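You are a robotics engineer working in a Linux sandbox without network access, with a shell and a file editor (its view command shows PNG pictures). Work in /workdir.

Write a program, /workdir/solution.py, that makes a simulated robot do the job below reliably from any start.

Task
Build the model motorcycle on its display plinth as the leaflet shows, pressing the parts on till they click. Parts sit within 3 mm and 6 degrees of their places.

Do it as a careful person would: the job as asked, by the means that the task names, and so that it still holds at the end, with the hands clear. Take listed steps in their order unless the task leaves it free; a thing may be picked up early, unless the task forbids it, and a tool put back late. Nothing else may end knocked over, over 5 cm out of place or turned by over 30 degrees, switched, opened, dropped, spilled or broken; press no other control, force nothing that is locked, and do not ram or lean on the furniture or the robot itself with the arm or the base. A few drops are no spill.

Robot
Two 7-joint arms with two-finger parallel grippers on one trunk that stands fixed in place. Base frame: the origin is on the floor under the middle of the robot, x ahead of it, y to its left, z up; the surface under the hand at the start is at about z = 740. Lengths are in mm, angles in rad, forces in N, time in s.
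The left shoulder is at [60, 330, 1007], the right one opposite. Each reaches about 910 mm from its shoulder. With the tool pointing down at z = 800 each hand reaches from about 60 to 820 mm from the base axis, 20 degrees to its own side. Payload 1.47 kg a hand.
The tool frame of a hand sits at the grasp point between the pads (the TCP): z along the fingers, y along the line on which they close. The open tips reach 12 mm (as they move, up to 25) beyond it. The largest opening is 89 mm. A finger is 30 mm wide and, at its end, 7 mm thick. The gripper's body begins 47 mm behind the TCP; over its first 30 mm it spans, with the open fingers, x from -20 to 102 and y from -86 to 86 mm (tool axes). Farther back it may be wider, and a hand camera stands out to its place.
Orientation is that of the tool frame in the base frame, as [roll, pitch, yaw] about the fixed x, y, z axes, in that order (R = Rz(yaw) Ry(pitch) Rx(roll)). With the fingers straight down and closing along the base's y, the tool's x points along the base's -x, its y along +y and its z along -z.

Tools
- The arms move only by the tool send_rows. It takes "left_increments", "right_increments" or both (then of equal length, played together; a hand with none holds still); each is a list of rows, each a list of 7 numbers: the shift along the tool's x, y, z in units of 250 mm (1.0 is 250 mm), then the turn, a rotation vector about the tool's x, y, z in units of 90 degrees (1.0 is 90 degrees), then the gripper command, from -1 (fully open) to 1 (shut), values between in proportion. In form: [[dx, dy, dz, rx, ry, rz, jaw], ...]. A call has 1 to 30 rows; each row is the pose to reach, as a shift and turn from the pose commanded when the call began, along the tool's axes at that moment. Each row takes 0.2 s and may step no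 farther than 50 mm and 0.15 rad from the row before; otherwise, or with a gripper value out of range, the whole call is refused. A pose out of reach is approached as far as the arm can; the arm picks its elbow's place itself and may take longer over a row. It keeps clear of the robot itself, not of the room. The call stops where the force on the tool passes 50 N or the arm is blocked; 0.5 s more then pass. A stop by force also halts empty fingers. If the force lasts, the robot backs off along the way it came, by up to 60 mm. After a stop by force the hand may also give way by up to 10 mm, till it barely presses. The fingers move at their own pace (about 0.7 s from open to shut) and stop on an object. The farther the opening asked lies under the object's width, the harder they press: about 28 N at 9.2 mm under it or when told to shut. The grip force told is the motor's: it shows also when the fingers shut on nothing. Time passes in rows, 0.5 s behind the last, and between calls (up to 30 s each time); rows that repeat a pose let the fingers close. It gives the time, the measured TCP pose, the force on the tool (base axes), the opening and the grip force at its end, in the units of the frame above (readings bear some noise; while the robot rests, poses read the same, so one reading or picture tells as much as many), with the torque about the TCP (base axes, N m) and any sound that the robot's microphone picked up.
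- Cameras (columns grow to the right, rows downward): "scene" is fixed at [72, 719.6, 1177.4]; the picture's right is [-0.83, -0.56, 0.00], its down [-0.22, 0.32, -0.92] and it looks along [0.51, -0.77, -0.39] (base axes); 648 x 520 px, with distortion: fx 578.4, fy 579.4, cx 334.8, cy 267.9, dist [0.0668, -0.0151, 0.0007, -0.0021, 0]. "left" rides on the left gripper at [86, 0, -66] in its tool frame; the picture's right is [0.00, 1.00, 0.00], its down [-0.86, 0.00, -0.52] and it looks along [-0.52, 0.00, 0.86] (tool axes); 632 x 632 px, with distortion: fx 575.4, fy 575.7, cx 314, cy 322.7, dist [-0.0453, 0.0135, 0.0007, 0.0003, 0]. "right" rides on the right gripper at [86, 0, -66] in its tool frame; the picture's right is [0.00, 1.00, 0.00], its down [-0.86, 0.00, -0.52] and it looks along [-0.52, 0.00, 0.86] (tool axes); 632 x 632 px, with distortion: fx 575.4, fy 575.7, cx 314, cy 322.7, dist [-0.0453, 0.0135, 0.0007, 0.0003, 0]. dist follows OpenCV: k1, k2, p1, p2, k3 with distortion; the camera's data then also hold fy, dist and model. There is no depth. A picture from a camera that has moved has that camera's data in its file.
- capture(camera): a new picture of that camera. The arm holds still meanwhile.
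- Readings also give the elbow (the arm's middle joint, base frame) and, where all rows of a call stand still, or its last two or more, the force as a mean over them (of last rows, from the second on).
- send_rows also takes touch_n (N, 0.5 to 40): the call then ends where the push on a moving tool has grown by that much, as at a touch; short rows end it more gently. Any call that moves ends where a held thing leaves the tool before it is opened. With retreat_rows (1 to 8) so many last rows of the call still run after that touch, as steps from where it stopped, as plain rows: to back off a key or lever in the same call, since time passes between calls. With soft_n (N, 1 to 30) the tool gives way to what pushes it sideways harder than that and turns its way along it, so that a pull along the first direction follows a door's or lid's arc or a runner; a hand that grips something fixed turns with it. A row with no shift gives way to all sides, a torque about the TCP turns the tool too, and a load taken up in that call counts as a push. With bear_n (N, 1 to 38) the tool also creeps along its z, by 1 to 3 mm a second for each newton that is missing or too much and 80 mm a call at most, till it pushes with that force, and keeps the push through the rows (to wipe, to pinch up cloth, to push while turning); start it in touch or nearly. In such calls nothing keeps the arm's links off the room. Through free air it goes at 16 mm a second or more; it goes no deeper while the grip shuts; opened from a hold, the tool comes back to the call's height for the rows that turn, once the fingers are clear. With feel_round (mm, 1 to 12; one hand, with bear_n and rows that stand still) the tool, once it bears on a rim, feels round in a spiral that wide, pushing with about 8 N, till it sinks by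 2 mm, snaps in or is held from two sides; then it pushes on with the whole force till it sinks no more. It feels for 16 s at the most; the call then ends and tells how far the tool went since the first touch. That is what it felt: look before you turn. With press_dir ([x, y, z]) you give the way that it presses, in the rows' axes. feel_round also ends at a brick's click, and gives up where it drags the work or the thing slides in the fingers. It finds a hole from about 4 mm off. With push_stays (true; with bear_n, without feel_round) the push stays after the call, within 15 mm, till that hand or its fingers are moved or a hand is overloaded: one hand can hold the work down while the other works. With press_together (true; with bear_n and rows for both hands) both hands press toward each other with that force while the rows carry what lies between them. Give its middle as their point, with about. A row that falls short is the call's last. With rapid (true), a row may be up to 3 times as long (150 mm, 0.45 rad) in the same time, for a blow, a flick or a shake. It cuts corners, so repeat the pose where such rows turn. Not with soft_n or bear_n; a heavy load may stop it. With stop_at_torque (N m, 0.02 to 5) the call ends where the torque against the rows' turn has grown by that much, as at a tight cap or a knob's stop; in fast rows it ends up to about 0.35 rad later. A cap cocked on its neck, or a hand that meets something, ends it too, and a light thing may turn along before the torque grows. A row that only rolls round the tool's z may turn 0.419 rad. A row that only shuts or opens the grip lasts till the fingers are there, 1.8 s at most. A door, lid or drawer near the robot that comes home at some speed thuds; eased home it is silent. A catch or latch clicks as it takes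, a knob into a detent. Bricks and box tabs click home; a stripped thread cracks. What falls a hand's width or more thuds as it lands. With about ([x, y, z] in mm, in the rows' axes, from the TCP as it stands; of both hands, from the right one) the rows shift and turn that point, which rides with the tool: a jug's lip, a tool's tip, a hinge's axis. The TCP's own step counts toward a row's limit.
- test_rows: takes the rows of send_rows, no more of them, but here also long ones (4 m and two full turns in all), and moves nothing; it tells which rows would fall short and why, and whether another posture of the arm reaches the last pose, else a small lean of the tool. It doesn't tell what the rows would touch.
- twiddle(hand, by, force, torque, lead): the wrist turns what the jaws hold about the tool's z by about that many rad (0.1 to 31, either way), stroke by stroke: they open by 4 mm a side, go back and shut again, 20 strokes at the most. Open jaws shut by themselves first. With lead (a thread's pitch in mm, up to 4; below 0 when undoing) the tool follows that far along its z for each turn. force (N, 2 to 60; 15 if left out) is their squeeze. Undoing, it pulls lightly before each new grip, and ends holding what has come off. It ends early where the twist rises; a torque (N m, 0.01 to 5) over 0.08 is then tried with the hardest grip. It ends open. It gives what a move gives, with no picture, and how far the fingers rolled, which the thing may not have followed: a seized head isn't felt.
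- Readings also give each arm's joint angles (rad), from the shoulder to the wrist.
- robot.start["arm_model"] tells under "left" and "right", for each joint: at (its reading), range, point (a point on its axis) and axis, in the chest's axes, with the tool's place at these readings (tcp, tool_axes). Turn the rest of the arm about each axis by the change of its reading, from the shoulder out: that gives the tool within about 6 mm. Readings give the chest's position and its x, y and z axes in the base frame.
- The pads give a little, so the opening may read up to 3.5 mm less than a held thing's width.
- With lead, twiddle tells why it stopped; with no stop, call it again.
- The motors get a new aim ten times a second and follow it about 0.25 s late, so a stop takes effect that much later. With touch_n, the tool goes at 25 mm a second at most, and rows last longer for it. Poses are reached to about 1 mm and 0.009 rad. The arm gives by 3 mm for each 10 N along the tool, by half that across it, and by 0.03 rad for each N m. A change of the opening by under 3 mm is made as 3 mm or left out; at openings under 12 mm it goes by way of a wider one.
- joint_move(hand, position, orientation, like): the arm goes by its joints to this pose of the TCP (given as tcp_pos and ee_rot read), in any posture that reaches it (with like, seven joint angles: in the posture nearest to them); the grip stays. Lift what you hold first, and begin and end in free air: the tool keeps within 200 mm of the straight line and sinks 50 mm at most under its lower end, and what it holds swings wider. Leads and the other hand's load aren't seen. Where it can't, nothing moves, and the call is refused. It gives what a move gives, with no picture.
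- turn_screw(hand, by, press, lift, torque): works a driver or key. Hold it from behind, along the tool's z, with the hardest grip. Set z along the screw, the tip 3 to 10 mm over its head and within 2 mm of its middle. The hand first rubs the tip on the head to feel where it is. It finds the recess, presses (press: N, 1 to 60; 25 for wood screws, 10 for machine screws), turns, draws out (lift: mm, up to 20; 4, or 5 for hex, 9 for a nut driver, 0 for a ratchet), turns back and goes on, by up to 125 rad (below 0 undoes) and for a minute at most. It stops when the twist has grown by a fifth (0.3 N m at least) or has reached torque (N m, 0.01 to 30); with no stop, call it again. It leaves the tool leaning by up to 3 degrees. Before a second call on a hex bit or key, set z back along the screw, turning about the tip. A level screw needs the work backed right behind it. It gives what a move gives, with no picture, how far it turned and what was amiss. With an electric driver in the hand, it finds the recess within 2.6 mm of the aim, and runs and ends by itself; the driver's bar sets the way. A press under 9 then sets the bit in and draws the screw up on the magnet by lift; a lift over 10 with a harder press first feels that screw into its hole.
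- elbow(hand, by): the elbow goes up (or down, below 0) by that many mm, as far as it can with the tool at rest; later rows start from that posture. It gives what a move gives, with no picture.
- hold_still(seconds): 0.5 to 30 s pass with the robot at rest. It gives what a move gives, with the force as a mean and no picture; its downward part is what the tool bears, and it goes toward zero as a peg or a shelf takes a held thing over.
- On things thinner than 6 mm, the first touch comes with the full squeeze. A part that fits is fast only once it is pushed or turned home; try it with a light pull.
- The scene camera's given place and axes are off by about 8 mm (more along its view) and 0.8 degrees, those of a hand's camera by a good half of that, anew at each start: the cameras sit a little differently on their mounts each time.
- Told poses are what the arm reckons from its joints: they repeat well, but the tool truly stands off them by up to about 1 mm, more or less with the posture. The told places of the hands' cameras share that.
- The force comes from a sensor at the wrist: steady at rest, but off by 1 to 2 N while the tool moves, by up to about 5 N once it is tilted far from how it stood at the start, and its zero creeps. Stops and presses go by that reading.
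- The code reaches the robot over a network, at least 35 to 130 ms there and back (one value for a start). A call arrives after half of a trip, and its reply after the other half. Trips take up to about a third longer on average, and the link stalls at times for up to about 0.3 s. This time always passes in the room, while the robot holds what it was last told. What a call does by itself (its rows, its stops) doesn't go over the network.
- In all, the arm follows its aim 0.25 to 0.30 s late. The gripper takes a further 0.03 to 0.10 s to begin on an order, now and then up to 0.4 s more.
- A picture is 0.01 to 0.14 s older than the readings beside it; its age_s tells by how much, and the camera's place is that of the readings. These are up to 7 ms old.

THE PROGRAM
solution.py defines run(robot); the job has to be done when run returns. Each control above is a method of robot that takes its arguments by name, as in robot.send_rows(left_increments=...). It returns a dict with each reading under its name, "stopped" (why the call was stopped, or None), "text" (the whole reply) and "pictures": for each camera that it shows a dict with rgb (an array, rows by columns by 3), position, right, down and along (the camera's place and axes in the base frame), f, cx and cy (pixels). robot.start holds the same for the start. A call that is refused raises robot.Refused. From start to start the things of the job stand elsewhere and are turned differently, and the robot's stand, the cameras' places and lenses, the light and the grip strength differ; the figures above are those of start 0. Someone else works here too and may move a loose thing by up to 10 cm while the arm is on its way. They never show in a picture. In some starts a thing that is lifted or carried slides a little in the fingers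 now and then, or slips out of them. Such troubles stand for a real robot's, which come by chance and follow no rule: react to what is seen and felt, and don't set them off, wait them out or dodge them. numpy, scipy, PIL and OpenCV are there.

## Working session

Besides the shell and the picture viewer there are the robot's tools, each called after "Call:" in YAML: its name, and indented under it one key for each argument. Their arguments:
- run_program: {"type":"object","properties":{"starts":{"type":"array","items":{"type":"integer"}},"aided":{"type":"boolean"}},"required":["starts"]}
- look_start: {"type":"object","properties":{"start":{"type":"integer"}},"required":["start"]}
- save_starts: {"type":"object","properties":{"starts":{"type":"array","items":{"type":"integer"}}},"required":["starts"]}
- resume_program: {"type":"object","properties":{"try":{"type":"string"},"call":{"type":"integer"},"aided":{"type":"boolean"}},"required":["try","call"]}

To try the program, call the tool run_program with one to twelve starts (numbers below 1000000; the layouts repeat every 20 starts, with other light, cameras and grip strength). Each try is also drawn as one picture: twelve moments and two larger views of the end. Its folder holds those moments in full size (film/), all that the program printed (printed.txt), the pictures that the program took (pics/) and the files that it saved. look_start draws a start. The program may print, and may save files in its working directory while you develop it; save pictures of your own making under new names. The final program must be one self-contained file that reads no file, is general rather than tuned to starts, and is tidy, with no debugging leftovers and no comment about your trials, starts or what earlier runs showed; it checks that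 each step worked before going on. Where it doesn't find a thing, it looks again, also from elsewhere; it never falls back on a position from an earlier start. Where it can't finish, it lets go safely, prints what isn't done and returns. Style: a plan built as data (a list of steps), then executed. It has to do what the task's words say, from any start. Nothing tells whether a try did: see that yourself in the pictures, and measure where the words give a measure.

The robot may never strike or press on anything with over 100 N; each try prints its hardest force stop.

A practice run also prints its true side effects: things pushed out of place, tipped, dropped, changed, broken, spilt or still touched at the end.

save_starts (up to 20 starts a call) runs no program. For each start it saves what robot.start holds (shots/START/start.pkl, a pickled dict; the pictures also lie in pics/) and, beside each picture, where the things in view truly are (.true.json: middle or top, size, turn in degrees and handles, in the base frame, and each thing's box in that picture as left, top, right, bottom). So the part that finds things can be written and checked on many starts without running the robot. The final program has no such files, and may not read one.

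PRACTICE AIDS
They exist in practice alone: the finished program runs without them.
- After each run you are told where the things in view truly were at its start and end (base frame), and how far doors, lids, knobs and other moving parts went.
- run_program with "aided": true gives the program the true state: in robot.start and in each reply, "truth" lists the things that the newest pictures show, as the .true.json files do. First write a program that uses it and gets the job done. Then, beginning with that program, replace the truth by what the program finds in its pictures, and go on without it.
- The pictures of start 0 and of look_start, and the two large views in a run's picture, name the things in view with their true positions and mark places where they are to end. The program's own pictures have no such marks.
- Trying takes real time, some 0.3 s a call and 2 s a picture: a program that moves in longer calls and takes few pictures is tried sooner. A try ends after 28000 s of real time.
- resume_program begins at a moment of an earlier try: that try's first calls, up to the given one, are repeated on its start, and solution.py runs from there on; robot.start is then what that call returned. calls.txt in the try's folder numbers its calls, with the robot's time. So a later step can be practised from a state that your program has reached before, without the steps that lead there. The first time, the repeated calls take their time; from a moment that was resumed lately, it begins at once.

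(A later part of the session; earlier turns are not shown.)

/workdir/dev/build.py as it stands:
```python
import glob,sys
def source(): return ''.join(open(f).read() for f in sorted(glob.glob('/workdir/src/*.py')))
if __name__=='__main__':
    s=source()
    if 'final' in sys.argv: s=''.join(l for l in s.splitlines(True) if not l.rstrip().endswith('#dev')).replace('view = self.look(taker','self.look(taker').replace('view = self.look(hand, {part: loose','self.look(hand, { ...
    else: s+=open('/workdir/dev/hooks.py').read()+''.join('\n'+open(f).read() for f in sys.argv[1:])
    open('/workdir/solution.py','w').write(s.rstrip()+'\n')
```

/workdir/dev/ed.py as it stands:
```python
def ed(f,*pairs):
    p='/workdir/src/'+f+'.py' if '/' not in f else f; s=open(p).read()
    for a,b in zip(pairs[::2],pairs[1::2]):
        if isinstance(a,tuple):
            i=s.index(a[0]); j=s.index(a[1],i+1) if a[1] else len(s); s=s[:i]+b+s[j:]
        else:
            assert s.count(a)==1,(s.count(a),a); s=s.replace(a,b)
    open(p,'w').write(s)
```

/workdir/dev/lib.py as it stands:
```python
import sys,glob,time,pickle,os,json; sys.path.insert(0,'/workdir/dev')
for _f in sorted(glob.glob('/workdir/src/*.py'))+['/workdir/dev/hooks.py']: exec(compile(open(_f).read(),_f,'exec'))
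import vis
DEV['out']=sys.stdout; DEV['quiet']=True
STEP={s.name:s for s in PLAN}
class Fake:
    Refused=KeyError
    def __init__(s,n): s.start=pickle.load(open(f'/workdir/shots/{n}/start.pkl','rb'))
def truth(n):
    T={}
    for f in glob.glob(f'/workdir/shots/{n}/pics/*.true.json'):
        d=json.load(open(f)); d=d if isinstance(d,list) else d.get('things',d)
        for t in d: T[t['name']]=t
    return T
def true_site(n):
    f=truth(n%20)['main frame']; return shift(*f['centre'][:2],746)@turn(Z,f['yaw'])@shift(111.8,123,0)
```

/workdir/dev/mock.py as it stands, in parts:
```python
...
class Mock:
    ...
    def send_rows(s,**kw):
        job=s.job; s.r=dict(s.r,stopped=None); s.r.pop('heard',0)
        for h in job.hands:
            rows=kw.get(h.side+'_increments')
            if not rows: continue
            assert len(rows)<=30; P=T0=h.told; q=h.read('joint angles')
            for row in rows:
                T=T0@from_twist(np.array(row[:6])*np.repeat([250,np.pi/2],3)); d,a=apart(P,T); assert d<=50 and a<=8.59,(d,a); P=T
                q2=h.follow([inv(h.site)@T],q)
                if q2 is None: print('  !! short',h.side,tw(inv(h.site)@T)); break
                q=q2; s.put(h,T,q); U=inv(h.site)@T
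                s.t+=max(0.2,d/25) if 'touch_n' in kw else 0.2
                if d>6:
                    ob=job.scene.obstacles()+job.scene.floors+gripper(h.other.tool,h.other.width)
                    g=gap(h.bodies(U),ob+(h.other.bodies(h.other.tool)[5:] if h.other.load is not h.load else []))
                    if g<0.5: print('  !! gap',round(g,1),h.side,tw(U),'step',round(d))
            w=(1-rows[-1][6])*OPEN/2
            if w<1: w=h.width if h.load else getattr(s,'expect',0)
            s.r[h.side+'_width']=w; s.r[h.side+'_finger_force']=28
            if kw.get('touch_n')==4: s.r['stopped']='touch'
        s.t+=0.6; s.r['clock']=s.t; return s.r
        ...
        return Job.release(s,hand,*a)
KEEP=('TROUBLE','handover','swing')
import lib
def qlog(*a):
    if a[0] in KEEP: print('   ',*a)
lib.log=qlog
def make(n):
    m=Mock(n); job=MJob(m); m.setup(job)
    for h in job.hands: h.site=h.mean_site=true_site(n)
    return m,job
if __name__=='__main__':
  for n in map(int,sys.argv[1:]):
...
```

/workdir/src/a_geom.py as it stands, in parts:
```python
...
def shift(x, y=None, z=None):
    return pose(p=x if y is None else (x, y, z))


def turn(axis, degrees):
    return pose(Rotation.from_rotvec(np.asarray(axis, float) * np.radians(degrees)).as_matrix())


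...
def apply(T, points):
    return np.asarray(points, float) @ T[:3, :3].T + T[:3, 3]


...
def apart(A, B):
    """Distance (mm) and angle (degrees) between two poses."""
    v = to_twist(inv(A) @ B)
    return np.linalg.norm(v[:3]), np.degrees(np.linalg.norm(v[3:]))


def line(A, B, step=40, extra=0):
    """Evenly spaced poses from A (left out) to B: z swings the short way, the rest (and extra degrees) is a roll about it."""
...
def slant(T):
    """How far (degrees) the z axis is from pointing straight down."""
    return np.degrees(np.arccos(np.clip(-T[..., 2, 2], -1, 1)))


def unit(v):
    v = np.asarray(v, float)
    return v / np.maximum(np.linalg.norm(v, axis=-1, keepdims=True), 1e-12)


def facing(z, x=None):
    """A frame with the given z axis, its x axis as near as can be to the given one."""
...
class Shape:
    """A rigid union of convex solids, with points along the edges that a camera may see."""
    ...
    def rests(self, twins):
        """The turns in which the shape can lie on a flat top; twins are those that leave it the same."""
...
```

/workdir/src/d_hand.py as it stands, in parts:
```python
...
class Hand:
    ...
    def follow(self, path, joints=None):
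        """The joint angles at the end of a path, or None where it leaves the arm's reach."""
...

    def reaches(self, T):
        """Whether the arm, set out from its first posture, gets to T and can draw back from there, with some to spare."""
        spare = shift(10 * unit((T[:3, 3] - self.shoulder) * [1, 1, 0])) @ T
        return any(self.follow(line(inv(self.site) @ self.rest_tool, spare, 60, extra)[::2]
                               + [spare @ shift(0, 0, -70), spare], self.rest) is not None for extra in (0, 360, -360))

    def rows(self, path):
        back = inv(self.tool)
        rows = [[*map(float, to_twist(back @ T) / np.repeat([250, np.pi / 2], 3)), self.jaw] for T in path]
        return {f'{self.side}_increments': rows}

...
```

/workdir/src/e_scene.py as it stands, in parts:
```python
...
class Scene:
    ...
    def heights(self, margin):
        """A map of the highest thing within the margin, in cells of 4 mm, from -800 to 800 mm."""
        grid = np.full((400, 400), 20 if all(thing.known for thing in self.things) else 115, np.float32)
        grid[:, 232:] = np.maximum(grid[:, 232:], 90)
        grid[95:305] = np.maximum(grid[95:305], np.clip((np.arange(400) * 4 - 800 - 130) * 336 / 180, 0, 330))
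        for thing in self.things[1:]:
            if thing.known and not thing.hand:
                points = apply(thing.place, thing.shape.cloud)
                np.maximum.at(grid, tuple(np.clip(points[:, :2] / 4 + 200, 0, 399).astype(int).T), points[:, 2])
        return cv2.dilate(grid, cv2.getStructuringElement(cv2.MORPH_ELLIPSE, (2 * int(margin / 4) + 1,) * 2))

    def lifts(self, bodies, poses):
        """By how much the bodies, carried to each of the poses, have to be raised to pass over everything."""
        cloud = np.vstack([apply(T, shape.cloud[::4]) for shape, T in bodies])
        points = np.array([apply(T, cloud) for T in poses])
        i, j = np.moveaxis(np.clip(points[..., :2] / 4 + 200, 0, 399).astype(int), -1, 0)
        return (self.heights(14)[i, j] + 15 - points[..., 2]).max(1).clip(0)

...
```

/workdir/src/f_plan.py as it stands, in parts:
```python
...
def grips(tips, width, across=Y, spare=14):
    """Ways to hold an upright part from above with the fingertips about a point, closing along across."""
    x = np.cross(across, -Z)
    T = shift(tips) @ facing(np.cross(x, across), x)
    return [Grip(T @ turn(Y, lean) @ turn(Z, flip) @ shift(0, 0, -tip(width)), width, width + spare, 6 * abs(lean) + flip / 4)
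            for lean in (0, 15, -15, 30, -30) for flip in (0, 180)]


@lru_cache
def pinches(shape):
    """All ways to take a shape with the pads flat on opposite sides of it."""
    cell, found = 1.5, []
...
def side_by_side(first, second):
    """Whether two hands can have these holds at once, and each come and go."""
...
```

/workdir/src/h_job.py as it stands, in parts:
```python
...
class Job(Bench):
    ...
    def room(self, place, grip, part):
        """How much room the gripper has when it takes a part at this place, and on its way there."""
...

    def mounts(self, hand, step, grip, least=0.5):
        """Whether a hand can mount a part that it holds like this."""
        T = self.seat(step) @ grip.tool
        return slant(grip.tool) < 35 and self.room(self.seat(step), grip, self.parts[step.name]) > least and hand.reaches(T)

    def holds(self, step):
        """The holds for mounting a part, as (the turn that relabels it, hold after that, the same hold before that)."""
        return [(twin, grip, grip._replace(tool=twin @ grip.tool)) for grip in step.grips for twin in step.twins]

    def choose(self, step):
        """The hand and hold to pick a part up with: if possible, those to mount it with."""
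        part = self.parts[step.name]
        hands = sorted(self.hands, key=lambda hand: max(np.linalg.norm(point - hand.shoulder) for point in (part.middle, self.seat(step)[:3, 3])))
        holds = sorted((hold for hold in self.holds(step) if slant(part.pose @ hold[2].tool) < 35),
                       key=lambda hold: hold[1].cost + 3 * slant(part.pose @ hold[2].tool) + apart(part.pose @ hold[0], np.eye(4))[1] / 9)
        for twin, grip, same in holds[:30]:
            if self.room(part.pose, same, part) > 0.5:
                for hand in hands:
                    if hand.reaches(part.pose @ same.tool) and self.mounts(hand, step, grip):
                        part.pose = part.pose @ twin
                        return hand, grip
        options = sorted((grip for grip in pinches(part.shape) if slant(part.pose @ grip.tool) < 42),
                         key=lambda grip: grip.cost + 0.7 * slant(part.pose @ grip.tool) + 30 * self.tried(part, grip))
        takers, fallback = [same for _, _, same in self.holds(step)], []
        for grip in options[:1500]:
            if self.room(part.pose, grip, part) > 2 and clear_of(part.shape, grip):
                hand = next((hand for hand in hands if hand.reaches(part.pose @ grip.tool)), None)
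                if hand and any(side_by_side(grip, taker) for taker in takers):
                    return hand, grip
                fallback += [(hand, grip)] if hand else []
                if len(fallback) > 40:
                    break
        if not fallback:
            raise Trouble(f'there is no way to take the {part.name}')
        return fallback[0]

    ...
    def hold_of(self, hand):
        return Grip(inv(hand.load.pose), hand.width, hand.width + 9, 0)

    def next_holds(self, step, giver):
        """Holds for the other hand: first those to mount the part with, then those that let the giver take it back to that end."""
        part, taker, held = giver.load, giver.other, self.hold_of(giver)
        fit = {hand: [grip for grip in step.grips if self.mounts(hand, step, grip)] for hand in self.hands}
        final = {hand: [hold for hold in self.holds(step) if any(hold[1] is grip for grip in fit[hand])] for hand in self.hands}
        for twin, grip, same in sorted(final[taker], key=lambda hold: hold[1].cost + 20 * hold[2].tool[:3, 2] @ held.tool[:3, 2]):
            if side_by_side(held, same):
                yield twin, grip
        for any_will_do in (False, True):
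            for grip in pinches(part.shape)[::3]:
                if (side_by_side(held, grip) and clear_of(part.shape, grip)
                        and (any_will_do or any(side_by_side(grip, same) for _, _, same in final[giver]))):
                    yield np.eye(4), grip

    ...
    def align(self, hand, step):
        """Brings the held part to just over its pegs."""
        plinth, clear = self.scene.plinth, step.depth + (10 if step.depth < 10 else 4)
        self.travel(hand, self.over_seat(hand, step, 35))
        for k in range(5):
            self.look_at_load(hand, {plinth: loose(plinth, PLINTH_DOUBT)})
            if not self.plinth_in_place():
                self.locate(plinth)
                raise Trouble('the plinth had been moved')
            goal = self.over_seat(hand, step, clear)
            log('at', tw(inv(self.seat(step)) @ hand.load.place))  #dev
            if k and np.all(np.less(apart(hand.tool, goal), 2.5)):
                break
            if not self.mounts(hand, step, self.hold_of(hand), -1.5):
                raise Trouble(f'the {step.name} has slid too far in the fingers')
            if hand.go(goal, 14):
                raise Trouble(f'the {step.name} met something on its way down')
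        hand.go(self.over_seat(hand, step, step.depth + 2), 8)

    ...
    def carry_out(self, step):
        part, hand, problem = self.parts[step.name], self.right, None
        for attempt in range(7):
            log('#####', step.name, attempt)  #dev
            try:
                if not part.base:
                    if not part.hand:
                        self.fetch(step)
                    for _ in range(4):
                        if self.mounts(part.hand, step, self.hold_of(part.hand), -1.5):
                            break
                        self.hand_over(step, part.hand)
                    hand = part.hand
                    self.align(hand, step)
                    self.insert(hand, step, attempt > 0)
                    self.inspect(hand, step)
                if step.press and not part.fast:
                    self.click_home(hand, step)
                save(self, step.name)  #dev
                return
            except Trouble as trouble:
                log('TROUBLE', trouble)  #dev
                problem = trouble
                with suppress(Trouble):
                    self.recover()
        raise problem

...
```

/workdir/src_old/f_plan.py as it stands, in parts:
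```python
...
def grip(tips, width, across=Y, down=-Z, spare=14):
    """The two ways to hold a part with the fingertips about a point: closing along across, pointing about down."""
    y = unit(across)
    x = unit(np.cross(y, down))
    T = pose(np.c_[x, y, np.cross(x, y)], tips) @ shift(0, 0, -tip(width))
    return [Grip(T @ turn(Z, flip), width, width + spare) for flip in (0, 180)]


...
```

```bash
cd /workdir/dev && cat > e.py <<'EOF'
from ed import ed
ed('f_plan',('''    x = np.cross(across, -Z)''','''@lru_cache'''),'''    x = np.cross(across, -Z)
    T = shift(tips) @ facing(np.cross(x, across), x)
    rise = 0.26 if tips[2] < 10 else 0      # mm for each degree of lean, to keep the fingers' corners off the ground
    return [Grip(shift(0, 0, rise * abs(lean)) @ T @ turn(Y, lean) @ turn(Z, flip) @ shift(0, 0, -tip(width)),
                 width, width + spare, 6 * abs(lean) + flip / 4)
            for lean in (0, 8, -8, 15, -15) + (() if rise else (30, -30)) for flip in (0, 180)]


''')
ed('d_hand',('''    def reaches(''','''    def rows('''),'''    def reaches(self, T, spare=10):
        """Whether the arm, set out from its first posture, gets to T and can draw back from there, with some to spare."""
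        T = shift(spare * unit((T[:3, 3] - self.shoulder) * [1, 1, 0])) @ T
        return any(self.follow(line(inv(self.site) @ self.rest_tool, T, 60, extra)[::2]
                               + [T @ shift(0, 0, -40 - 3 * spare), T], self.rest) is not None for extra in (0, 360, -360))

''')
ed('h_job',('''    def mounts(''','''    def holds('''),'''    def mounts(self, hand, step, grip, spare=10):
        """Whether a hand can mount a part that it holds like this."""
        seat = self.seat(step)
        return (slant(grip.tool) < 35 and self.room(seat, grip, self.parts[step.name]) > 0.2 * spare - 1.5
                and hand.reaches(seat @ grip.tool, spare))

''','self.hold_of(hand), -1.5)','self.hold_of(hand), 0)','self.hold_of(part.hand), -1.5)','self.hold_of(part.hand), 0)')
EOF
python e.py; (python mock.py 0 2 3 4 5 6 7 8 9 10 > /tmp/m1.txt 2>&1 &  python mock.py 11 12 13 14 15 16 17 18 19 > /tmp/m2.txt 2>&1; wait); cat /tmp/m1.txt /tmp/m2.txt | cut -c1-200 | head -120
```

```text
layout 0 [655.01   2.67 -84.  ]
    handover right cost 24.75775178457651 24.001008987426758 [ -41.71 -209.55  163.83   18.85  110.03   15.65] [   2.07 -218.67  176.17  -75.27  -85.74   35.81]
    handover left cost 8.232807103591178 27.60116958618164 [   0.97 -224.73  170.51  -54.83 -101.21   16.58] [ -40.61 -203.5   169.49   57.36  103.95   40.98]
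    handover right cost 17.620115549676218 24.001008987426758 [ -40.82 -216.81  168.48  131.3    34.22   93.51] [   1.18 -211.42  171.52   55.67 -102.52  -55.12]
    handover left cost 8.232807103591178 27.60116958618164 [   1.18 -211.42  171.52   55.67 -102.52  -55.12] [ -40.82 -216.81  168.48  131.3    34.22   93.51]
    swing right [-35.29   0.   142.03  -0.   127.5    0.  ] None False
    TROUBLE the right hand does not get to where it is needed
    handover right cost 17.620115549676218 24.001008987426758 [ -40.82 -216.81  168.48  131.3    34.22   93.51] [   1.18 -211.42  171.52   55.67 -102.52  -55.12]
    handover left cost 8.232807103591178 27.60116958618164 [   1.18 -211.42  171.52   55.67 -102.52  -55.12] [ -40.82 -216.81  168.48  131.3    34.22   93.51]
    handover right cost 17.620115549676218 24.001008987426758 [ -40.82 -216.81  168.48  131.3    34.22   93.51] [   1.18 -211.42  171.52   55.67 -102.52  -55.12]
    handover left cost 8.232807103591178 27.60116958618164 [   1.18 -211.42  171.52   55.67 -102.52  -55.12] [ -40.82 -216.81  168.48  131.3    34.22   93.51]
    swing right [-35.29   0.   142.03  -0.   127.5    0.  ] None False
    TROUBLE the right hand does not get to where it is needed
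    handover right cost 17.620115549676218 24.001008987426758 [ -40.82 -216.81  168.48  131.3    34.22   93.51] [   1.18 -211.42  171.52   55.67 -102.52  -55.12]
    handover left cost 8.232807103591178 27.60116958618164 [   1.18 -211.42  171.52   55.67 -102.52  -55.12] [ -40.82 -216.81  168.48  131.3    34.22   93.51]
    handover right cost 17.620115549676218 24.001008987426758 [ -40.82 -216.81  168.48  131.3    34.22   93.51] [   1.18 -211.42  171.52   55.67 -102.52  -55.12]
    handover left cost 8.232807103591178 27.60116958618164 [   1.18 -211.42  171.52   55.67 -102.52  -55.12] [ -40.82 -216.81  168.48  131.3    34.22   93.51]
    swing right [-35.29  -0.   142.03  -0.   127.5    0.  ] None False
    TROUBLE the right hand does not get to where it is needed
    handover right cost 17.620115549676218 24.001008987426758 [ -40.82 -216.81  168.48  131.3    34.22   93.51] [   1.18 -211.42  171.52   55.67 -102.52  -55.12]
    handover left cost 8.232807103591178 27.60116958618164 [   1.18 -211.42  171.52   55.67 -102.52  -55.12] [ -40.82 -216.81  168.48  131.3    34.22   93.51]
    handover right cost 17.620115549676218 24.001008987426758 [ -40.82 -216.81  168.48  131.3    34.22   93.51] [   1.18 -211.42  171.52   55.67 -102.52  -55.12]
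    handover left cost 8.232807103591178 27.60116958618164 [   1.18 -211.42  171.52   55.67 -102.52  -55.12] [ -40.82 -216.81  168.48  131.3    34.22   93.51]
    swing right [-35.29   0.   142.03  -0.   127.5    0.  ] None False
    TROUBLE the right hand does not get to where it is needed
    handover right cost 17.620115549676218 24.001008987426758 [ -40.82 -216.81  168.48  131.3    34.22   93.51] [   1.18 -211.42  171.52   55.67 -102.52  -55.12]
    handover left cost 8.232807103591178 27.60116958618164 [   1.18 -211.42  171.52   55.67 -102.52  -55.12] [ -40.82 -216.81  168.48  131.3    34.22   93.51]
    handover right cost 17.620115549676218 24.001008987426758 [ -40.82 -216.81  168.48  131.3    34.22   93.51] [   1.18 -211.42  171.52   55.67 -102.52  -55.12]
    handover left cost 8.232807103591178 27.60116958618164 [   1.18 -211.42  171.52   55.67 -102.52  -55.12] [ -40.82 -216.81  168.48  131.3    34.22   93.51]
    swing right [-35.29  -0.   142.03  -0.   127.5    0.  ] None False
    TROUBLE the right hand does not get to where it is needed
    handover right cost 17.620115549676218 24.001008987426758 [ -40.82 -216.81  168.48  131.3    34.22   93.51] [   1.18 -211.42  171.52   55.67 -102.52  -55.12]
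    handover left cost 8.232807103591178 27.60116958618164 [   1.18 -211.42  171.52   55.67 -102.52  -55.12] [ -40.82 -216.81  168.48  131.3    34.22   93.51]
    handover right cost 17.620115549676218 24.001008987426758 [ -40.82 -216.81  168.48  131.3    34.22   93.51] [   1.18 -211.42  171.52   55.67 -102.52  -55.12]
    handover left cost 8.232807103591178 27.60116958618164 [   1.18 -211.42  171.52   55.67 -102.52  -55.12] [ -40.82 -216.81  168.48  131.3    34.22   93.51]
    swing right [-35.29   0.   142.03  -0.   127.5    0.  ] None False
    TROUBLE the right hand does not get to where it is needed
    handover right cost 17.620115549676218 24.001008987426758 [ -40.82 -216.81  168.48  131.3    34.22   93.51] [   1.18 -211.42  171.52   55.67 -102.52  -55.12]
    handover left cost 8.232807103591178 27.60116958618164 [   1.18 -211.42  171.52   55.67 -102.52  -55.12] [ -40.82 -216.81  168.48  131.3    34.22   93.51]
    handover right cost 17.620115549676218 24.001008987426758 [ -40.82 -216.81  168.48  131.3    34.22   93.51] [   1.18 -211.42  171.52   55.67 -102.52  -55.12]
    handover left cost 8.232807103591178 27.60116958618164 [   1.18 -211.42  171.52   55.67 -102.52  -55.12] [ -40.82 -216.81  168.48  131.3    34.22   93.51]
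    swing right [-35.29   0.   142.03  -0.   127.5    0.  ] None False
    TROUBLE the right hand does not get to where it is needed
FAILED rear cylinder the right hand does not get to where it is needed
  !! gap -0.8 right [ 324.5  -180.     37.91    0.    180.      0.  ] step 7
  !! gap -2.9 right [ 324.5  -180.     30.79    0.    180.      0.  ] step 7
  !! gap -9.0 right [ 324.5  -180.     23.68    0.    180.      0.  ] step 7
  time 618 cpu 150
layout 2 [ 583.98 -140.08  -93.  ]
    swing left [-76.     0.   185.26   0.   180.     0.  ] None False
   ^ handlebar 48
  time 418 cpu 7
layout 3 [ 598.02 -178.02  -92.  ]
   ^ fork 46
   ^ lamp 47
   ^ handlebar 48
  time 422 cpu 7
layout 4 [594.01 -10.33 -84.  ]
  !! gap -1.1 left [-126.65    0.    147.76   -0.   -180.      0.  ] step 8
   ^ handlebar 47
  time 406 cpu 7
layout 5 [577.93  36.36 -89.  ]
  !! gap -1.1 left [-126.65    0.    147.76    0.    180.      0.  ] step 8
   ^ handlebar 46
  time 394 cpu 7
layout 6 [561.93 -20.64 -89.  ]
    swing right [-33.65  -0.   148.52   0.   157.5    0.  ] None False
  !! gap -1.1 left [-126.65    0.    147.76   -0.   -180.      0.  ] step 8
   ^ handlebar 47
  time 405 cpu 7
layout 7 [558.5   -2.95 -86.  ]
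   ^ handlebar 46
  time 404 cpu 6
layout 8 [595.28  51.35 -85.  ]
  !! gap -1.1 left [-126.65    0.    147.76    0.    180.      0.  ] step 8
   ^ handlebar 46
  time 403 cpu 7
layout 9 [ 511.  -104.8  -90. ]
  !! gap -1.1 left [-126.65    0.    147.76   -0.    180.     -0.  ] step 8
   ^ handlebar 47
  time 402 cpu 6
layout 10 [ 584.93 -118.64  -89.  ]
  !! gap -1.1 left [-126.65    0.    147.76    0.    180.      0.  ] step 8
   ^ lamp 47
   ^ handlebar 47
  time 409 cpu 7
layout 11 [481.93  21.36 -89.  ]
  !! gap -1.1 left [-126.65    0.    147.76    0.    180.      0.  ] step 8
   ^ handlebar 46
  !! short left [-280.   -208.     53.46 -127.28 -127.28   -0.  ]
  time 399 cpu 7
layout 12 [570.28  -8.65 -85.  ]
  !! gap -1.1 left [-126.65    0.    147.76    0.    180.      0.  ] step 8
   ^ handlebar 46
  time 403 cpu 7
layout 13 [619.71  -7.98 -83.  ]
    swing right [-31.55   0.   143.44   0.   157.5   -0.  ] None False
  !! gap -1.1 left [-126.65    0.    147.76   -0.   -180.      0.  ] step 8
   ^ handlebar 47
  time 417 cpu 11
layout 14 [581.5   81.05 -86.  ]
   ^ handlebar 46
  time 405 cpu 7
layout 15 [609.5  -16.95 -86.  ]
   ^ handlebar 47
  time 413 cpu 7
layout 16 [507.98 -12.08 -93.  ]
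   ^ handlebar 46
  time 411 cpu 7
layout 17 [559.83 -27.44 -88.  ]
  !! gap -1.1 left [-126.65    0.    147.76   -0.   -180.      0.  ] step 8
   ^ handlebar 47
  time 403 cpu 7
layout 18 [611.28 -28.65 -85.  ]
    swing right [-31.55  -0.   143.44   0.   157.5    0.  ] None False
  !! gap -1.1 left [-126.65    0.    147.76    0.    180.      0.  ] step 8
   ^ handlebar 46
  time 404 cpu 10
layout 19 [ 572.79 -143.09  -95.  ]
  !! gap -1.1 left [-126.65    0.    147.76    0.   -180.     -0.  ] step 8
```

```bash
cd /workdir/dev && cat > e.py <<'EOF'
from ed import ed
ed('d_hand',('''        return any(self.follow(line(inv(self.site) @ self.rest_tool''','''    def rows('''),'''        beyond = [T, T @ shift(0, 0, -40 - 3 * spare), shift(0, 0, 40 + 5 * spare) @ T]
        return any(self.follow(line(inv(self.site) @ self.rest_tool, T, 60, extra)[::2] + beyond, self.rest) is not None
                   for extra in (0, 360, -360))

''')
ed('e_scene','''20 if all(thing.known for thing in self.things) else 115''','''0 if all(thing.known for thing in self.things) else 115''',
 '''(self.heights(14)[i, j] + 15''','''(self.heights(14)[i, j].clip(20) + 15''')
ed('h_job',('''    def holds(''','''        options = sorted('''),'''    def holds(self, hand, step):
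        """The holds with which a hand can mount a part: (the turn that relabels it, the hold after that, the same hold before)."""
        for spare in (10, 3):
            fit = [grip for grip in step.grips if self.mounts(hand, step, grip, spare)]
            if fit:
                break
        return [(twin, grip, grip._replace(tool=twin @ grip.tool, cost=grip.cost - 30 * spare)) for grip in fit for twin in step.twins]

    def choose(self, step):
        """The hand and hold to pick a part up with: if possible, those to mount it with."""
        part = self.parts[step.name]
        stretch = {hand: max(np.linalg.norm(point - hand.shoulder) for point in (part.middle, self.seat(step)[:3, 3])) for hand in self.hands}
        hands, holds = sorted(self.hands, key=stretch.get), {hand: self.holds(hand, step) for hand in self.hands}
        direct = [(same.cost + 3 * slant(part.pose @ same.tool) + apart(part.pose @ twin, np.eye(4))[1] / 9 + stretch[hand], hand, twin, grip)
                  for hand in hands for twin, grip, same in holds[hand] if slant(part.pose @ same.tool) < 35]
        for _, hand, twin, grip in sorted(direct, key=lambda entry: entry[0]):
            if self.room(part.pose @ twin, grip, part) > 0.5 and hand.reaches(part.pose @ twin @ grip.tool):
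                part.pose = part.pose @ twin
                return hand, grip
''','''takers, fallback = [same for _, _, same in self.holds(step)], []''','''fallback = []''',
'''any(side_by_side(grip, taker) for taker in takers)''','''any(side_by_side(grip, same) for _, _, same in holds[hand.other] or holds[hand])''',
('''        fit = {hand: [grip''','''        for twin, grip, same in sorted(final'''),'''        final = {hand: self.holds(hand, step) for hand in self.hands}
''','hold[1].cost + 20','hold[2].cost + 20')
EOF
python e.py; sed -i "s/KEEP=('TROUBLE','handover','swing')/KEEP=('TROUBLE','handover','swing')/; s/    if a\[0\] in KEEP: print('   ',\*a)/    if a[0]=='#####': qlog.s=a[1]\n    if a[0] in KEEP: print('   ',qlog.s,*a)\n    if a[0]=='laid' and a[3]: print('   ',qlog.s,*a[:4])/; s/if g<0.5:/if g<0.5 and abs(U[0,3]+126.65)>0.1:/; s/t0>45/t0>50/" mock.py;  (python mock.py 0 2 3 4 5 6 7 8 9 10 > /tmp/m1.txt 2>&1 &  python mock.py 1 11 12 13 14 15 16 17 18 19 > /tmp/m2.txt 2>&1; wait); cat /tmp/m1.txt /tmp/m2.txt | cut -c1-160 | head -90
```

```text
layout 0 [655.01   2.67 -84.  ]
    rear cylinder laid left cost 48.0
    backbone laid right cost 180.0
    tank laid left cost 90.0
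    fork laid right cost 90.0
    lamp laid right cost 48.0
    handlebar laid right cost 48.0
  time 412 cpu 27
layout 2 [ 583.98 -140.08  -93.  ]
    handlebar swing left [-76.     0.   185.26   0.   180.     0.  ] None False
  time 418 cpu 20
layout 3 [ 598.02 -178.02  -92.  ]
  time 422 cpu 21
layout 4 [594.01 -10.33 -84.  ]
  time 406 cpu 18
layout 5 [577.93  36.36 -89.  ]
  time 394 cpu 18
layout 6 [561.93 -20.64 -89.  ]
    rear cylinder swing right [-33.65  -0.   148.52   0.   157.5    0.  ] None False
  time 405 cpu 19
layout 7 [558.5   -2.95 -86.  ]
  time 404 cpu 18
layout 8 [595.28  51.35 -85.  ]
  time 403 cpu 20
layout 9 [ 511.  -104.8  -90. ]
  time 402 cpu 17
layout 10 [ 584.93 -118.64  -89.  ]
  time 409 cpu 19
layout 1 [ 560.5  -114.95  -86.  ]
  time 416 cpu 18
layout 11 [481.93  21.36 -89.  ]
  !! short left [-280.   -208.     53.46 -127.28 -127.28   -0.  ]
  time 399 cpu 16
layout 12 [570.28  -8.65 -85.  ]
  time 403 cpu 18
layout 13 [619.71  -7.98 -83.  ]
    rear cylinder laid right cost 48.0
    rear cylinder swing right [-30.37  -0.   149.62  -0.   165.5    0.  ] None False
    backbone laid right cost 45.0
  time 417 cpu 21
layout 14 [581.5   81.05 -86.  ]
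  time 405 cpu 19
layout 15 [609.5  -16.95 -86.  ]
    rear cylinder laid right cost 48.0
  time 404 cpu 19
layout 16 [507.98 -12.08 -93.  ]
    rear cylinder laid right cost 45.0
  time 411 cpu 19
layout 17 [559.83 -27.44 -88.  ]
  time 403 cpu 18
layout 18 [611.28 -28.65 -85.  ]
    rear cylinder laid right cost 48.0
    rear cylinder swing right [-30.37  -0.   149.62   0.   165.5    0.  ] None False
  time 404 cpu 19
layout 19 [ 572.79 -143.09  -95.  ]
  time 423 cpu 20
```

```bash
cd /workdir/dev && cat > mock2.py <<'EOF'
from mock import *
import mock
def trial(n,name,k,yaw,xy):
    m,job=make(n); t=time.time(); ev=[]
    def ql(*a):
        if a[0] in ('TROUBLE',): ev.append('T:'+str(a[1]))
        if a[0] in ('handover','swing'): ev.append(a[0][0]+a[1][0])
        if a[0]=='laid': ev.append(f'pick{a[1][0]}{a[3]:.0f}')
    lib.log=ql
    for s in PLAN:
        p=job.parts[s.name]
        if s.name==name: break
        p.pose,p.base=s.seat,job.scene.plinth
    R=turn(Z,yaw)@([np.eye(4)]+p.shape.rests(p.twins))[k]
    p.pose=shift(*(np.array(xy)-apply(R,p.shape.middle)[:2]),-apply(R,p.shape.vertices)[:,2].min())@R
    def loc(th): th.known=True
    job.locate=loc
    try: job.carry_out(s); r='ok'
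    except Trouble as e: r='FAILED'
    print(n,name,k,np.round(R[2,:3],1),yaw,xy,r,' '.join(ev)[:230],'t',round(m.t),'cpu',round(time.time()-t),flush=True)
if __name__=='__main__':
    rng=np.random.default_rng(int(sys.argv[1]))
    for name in sys.argv[2:]:
        s=STEP[name]; sh=Shape(s.solids)
        for k in range(1,len(sh.rests(s.twins))+1):
            xy=(int(rng.uniform(-100,150)),int(rng.uniform(-170,-130))) if PLAN.index(s)>9 else (-100,-130) if PLAN.index(s)>5 else (40,-120)
            trial(int(rng.integers(20)),name,k,int(rng.uniform(0,360)),xy)
EOF
(timeout 550 python mock2.py 1 "front cylinder" fork backbone > /tmp/m1.txt 2>&1 & timeout 550 python mock2.py 2 "narrow wheel" lamp saddle handlebar > /tmp/m2.txt 2>&1; wait); cat /tmp/m1.txt /tmp/m2.txt | cut -c1-330 | head -70
```

```text
9 front cylinder 1 [-0.8  0.6  0.1] 342 (40, -120) ok pickr19 hr t 55 cpu 6
10 front cylinder 2 [ 0.  0. -1.] 51 (40, -120) ok pickr7 hr hl hr t 98 cpu 13
16 front cylinder 3 [0. 0. 1.] 112 (40, -120) ok pickr0 t 19 cpu 1
18 fork 1 [-0.1  1.  -0.1] 147 (5, -136) ok pickr13 hr t 87 cpu 3
17 fork 2 [-0.1 -1.  -0.1] 193 (37, -168) ok pickr15 hr sr t 73 cpu 3
15 fork 3 [-0.6  0.  -0.8] 109 (-17, -138) FAILED pickr5 hr sl T:the left hand does not get to where it is needed sl T:the left hand does not get to where it is needed sl T:the left hand does not get to where it is needed sl T:the left hand does not get to where it is needed sl T t 45 cpu 3
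7 fork 4 [-0.5 -0.5 -0.7] 73 (13, -164) FAILED pickr5 hr sl T:the left hand does not get to where it is needed sl T:the left hand does not get to where it is needed sl T:the left hand does not get to where it is needed sl T:the left hand does not get to where it is needed sl T t 43 cpu 3
8 fork 5 [-0.5  0.5 -0.7] 100 (-34, -139) FAILED pickr5 hr sl T:the left hand does not get to where it is needed sl T:the left hand does not get to where it is needed sl T:the left hand does not get to where it is needed sl T:the left hand does not get to where it is needed sl T t 46 cpu 4
14 fork 6 [0.9 0.  0.5] 260 (21, -130) ok pickr180 t 50 cpu 1
19 fork 7 [0.7 0.7 0.4] 57 (35, -158) ok pickr6 hr t 80 cpu 3
5 fork 8 [ 0.7 -0.7  0.4] 224 (142, -149) ok pickr55 hr t 71 cpu 3
2 fork 9 [-0.8  0.   0.6] 330 (94, -145) ok pickr90 t 58 cpu 2
8 backbone 1 [-0.  1. -0.] 190 (-100, -130) ok pickl58 hl sr t 44 cpu 4
0 backbone 2 [-0. -1. -0.] 165 (-100, -130) FAILED pickr58 hr sl T:the left hand does not get to where it is needed sl T:the left hand does not get to where it is needed sl T:the left hand does not get to where it is needed sl T:the left hand does not get to where it is needed sl  t 37 cpu 6
7 backbone 3 [-0.2  0.   1. ] 230 (-100, -130) ok pickr0 t 19 cpu 1
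1 backbone 4 [ 0.2 -0.7 -0.6] 306 (-100, -130) FAILED pickr89 hr sl T:the left hand does not get to where it is needed sl T:the left hand does not get to where it is needed sl T:the left hand does not get to where it is needed sl T:the left hand does not get to where it is needed sl  t 37 cpu 5
  !! gap -3.2 right [-109.51 -141.35   39.94 -114.06   91.38  -32.47] step 8
4 backbone 5 [ 0.2  0.7 -0.6] 93 (-100, -130) ok pickr30 hr hl t 70 cpu 5
11 backbone 6 [-0.1  0.5  0.8] 302 (-100, -130) ok pickl8 t 24 cpu 4
11 backbone 7 [-0.1 -0.5  0.8] 183 (-100, -130) ok pickl21 t 25 cpu 5
10 backbone 8 [ 0.3  0.5 -0.8] 271 (-100, -130) FAILED pickr58 hr sl T:the left hand does not get to where it is needed sl T:the left hand does not get to where it is needed sl T:the left hand does not get to where it is needed sl T:the left hand does not get to where it is needed sl  t 53 cpu 5
1 backbone 9 [ 0.3 -0.5 -0.8] 295 (-100, -130) ok pickr32 hr hl t 73 cpu 7
2 backbone 10 [ 0.3  0.1 -0.9] 245 (-100, -130) ok pickr35 hr sl t 53 cpu 4
  !! gap -1.1 right [ -99.58 -135.52  186.21  168.01   24.99   22.18] step 9
  !! gap -1.7 right [-106.38 -131.7   181.48  169.89   13.58   23.83] step 9
15 backbone 11 [-0.9  0.  -0.3] 68 (-100, -130) FAILED pickr27 hr sl T:the left hand does not get to where it is needed sl T:the left hand does not get to where it is needed sl T:the left hand does not get to where it is needed sl T:the left hand does not get to where it is needed sl  t 42 cpu 6
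8 narrow wheel 1 [-0.1 -1.   0.2] 33 (-34, -158) FAILED pickr49 hr sl T:the left hand does not get to where it is needed sl T:the left hand does not get to where it is needed sl T:the left hand does not get to where it is needed sl T:the left hand does not get to where it is needed sl  t 40 cpu 3
16 narrow wheel 2 [0.3 0.  0.9] 67 (50, -140) ok pickr0 t 20 cpu 1
  !! gap -0.7 right [ -81.1  -157.52   28.81 -179.38   14.94   -0.  ] step 7
  !! gap -3.0 right [ -81.1  -157.52   21.79 -179.38   14.94   -0.  ] step 7
  !! gap -8.8 right [ -81.1  -157.52   14.76 -179.38   14.94   -0.  ] step 7
4 lamp 1 [0.4 0.9 0.2] 202 (-86, -159) FAILED pickr7 T:the other hand cannot take the lamp T:there is no way to take the lamp T:there is no way to take the lamp T:there is no way to take the lamp T:there is no way to take the lamp T:there is no way to take the lamp T:there is t 23 cpu 17
  !! gap -0.8 right [ -57.77 -138.44   28.81 -128.96  125.58   -0.  ] step 7
  !! gap -3.0 right [ -57.77 -138.44   21.79 -128.96  125.58   -0.  ] step 7
  !! gap -8.8 right [ -57.77 -138.44   14.76 -128.96  125.58   -0.  ] step 7
13 lamp 2 [ 0.4 -0.9  0.2] 240 (-62, -152) FAILED pickr7 T:the other hand cannot take the lamp T:there is no way to take the lamp T:there is no way to take the lamp T:there is no way to take the lamp T:there is no way to take the lamp T:there is no way to take the lamp T:there is t 17 cpu 21
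  !! gap -0.3 left [ 97.74  -0.   182.96  -0.   150.     0.  ] step 14
  !! gap -0.3 left [ 90.86  -0.   194.87  -0.   150.     0.  ] step 14
18 lamp 3 [0.7 0.7 0.1] 245 (5, -144) ok pickr23 hr t 86 cpu 5
  !! gap -0.8 right [   0.95 -161.16   28.36   75.9   163.22    0.  ] step 7
  !! gap -3.0 right [   0.95 -161.16   21.24   75.9   163.22    0.  ] step 7
  !! gap -9.0 right [   0.95 -161.16   14.13   75.9   163.22    0.  ] step 7
  !! gap -3.0 right [  -4.85 -154.28   34.51   75.9   163.22    0.  ] step 8
19 lamp 4 [ 0.7 -0.7  0.1] 124 (-2, -162) FAILED pickr6 T:the other hand cannot take the lamp pickr17 hr hl hr hl T:the lamp has slid too far in the fingers hr hl hr hl T:the lamp has slid too far in the fingers hr hl hr hl T:the lamp has slid too far in the fingers hr hl hr hl  t 545 cpu 60
  !! gap -0.8 right [  18.64 -139.31   28.7  -171.14   55.79   -0.  ] step 7
  !! gap -3.0 right [  18.64 -139.31   21.59 -171.14   55.79   -0.  ] step 7
  !! gap -9.0 right [  18.64 -139.31   14.49 -171.14   55.79   -0.  ] step 7
17 lamp 5 [ 0.4  0.9 -0.1] 114 (27, -134) FAILED pickr6 T:the other hand cannot take the lamp T:there is no way to take the lamp T:there is no way to take the lamp T:there is no way to take the lamp T:there is no way to take the lamp T:there is no way to take the lamp T:there is t 17 cpu 16
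  !! gap -0.7 right [ 141.01 -138.87   28.74  -60.25  169.62   -0.  ] step 7
  !! gap -3.0 right [ 141.01 -138.87   21.61  -60.25  169.62   -0.  ] step 7
  !! gap -9.0 right [ 141.01 -138.87   14.49  -60.25  169.62   -0.  ] step 7
15 lamp 6 [ 0.4 -0.9 -0.1] 249 (131, -151) FAILED pickr6 T:the other hand cannot take the lamp T:there is no way to take the lamp T:there is no way to take the lamp T:there is no way to take the lamp T:there is no way to take the lamp T:there is no way to take the lamp T:there is t 17 cpu 18
19 lamp 7 [0.1 0.9 0.3] 318 (-73, -165) ok pickr7 hr hl t 97 cpu 7
4 lamp 8 [ 0.1 -0.9  0.3] 231 (69, -136) ok pickr7 hr sr hl t 98 cpu 5
  !! gap -0.8 right [   2.08 -142.16   28.5  -165.39   71.04   -0.  ] step 7
  !! gap -3.0 right [   2.08 -142.16   21.41 -165.39   71.04   -0.  ] step 7
  !! gap -9.0 right [   2.08 -142.16   14.32 -165.39   71.04   -0.  ] step 7
  !! gap -3.0 right [   6.36 -146.68   38.06  158.8   -68.22   20.91] step 8
  !! gap -0.3 left [ 97.74  -0.   182.96   0.   150.     0.  ] step 14
  !! gap -0.3 left [ 90.86  -0.   194.87   0.   150.     0.  ] step 14
15 lamp 9 [0.9 0.4 0.1] 310 (1, -149) ok pickr7 T:the other hand cannot take the lamp pickr23 hr t 99 cpu 9
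  !! gap -0.7 right [  24.83 -136.45   28.58  -56.36  170.95   -0.  ] step 7
  !! gap -3.0 right [  24.83 -136.45   21.45  -56.36  170.95   -0.  ] step 7
  !! gap -9.0 right [  24.83 -136.45   14.32  -56.36  170.95   -0.  ] step 7
  !! gap -3.0 right [  17.6  -141.8    34.66  -56.36  170.95   -0.  ] step 8
  !! gap -0.7 right [  17.6  -141.8    37.58  -56.36  170.95   -0.  ] step 7
  !! gap -3.0 right [  17.6  -141.8    30.45  -56.36  170.95   -0.  ] step 7
  !! gap -9.0 right [  17.6  -141.8    23.32  -56.36  170.95   -0.  ] step 7
  !! gap -3.0 right [  32.07 -131.09   34.67  -56.36  170.95   -0.  ] step 8
11 lamp 10 [ 0.9 -0.4  0.1] 220 (9, -134) ok pickr9 T:the other hand cannot take the lamp pickr15 T:the other hand cannot take the lamp pickr22 hr hl t 118 cpu 13
```

```bash
cd /workdir && python dev/build.py
```

```text
(no output)
```

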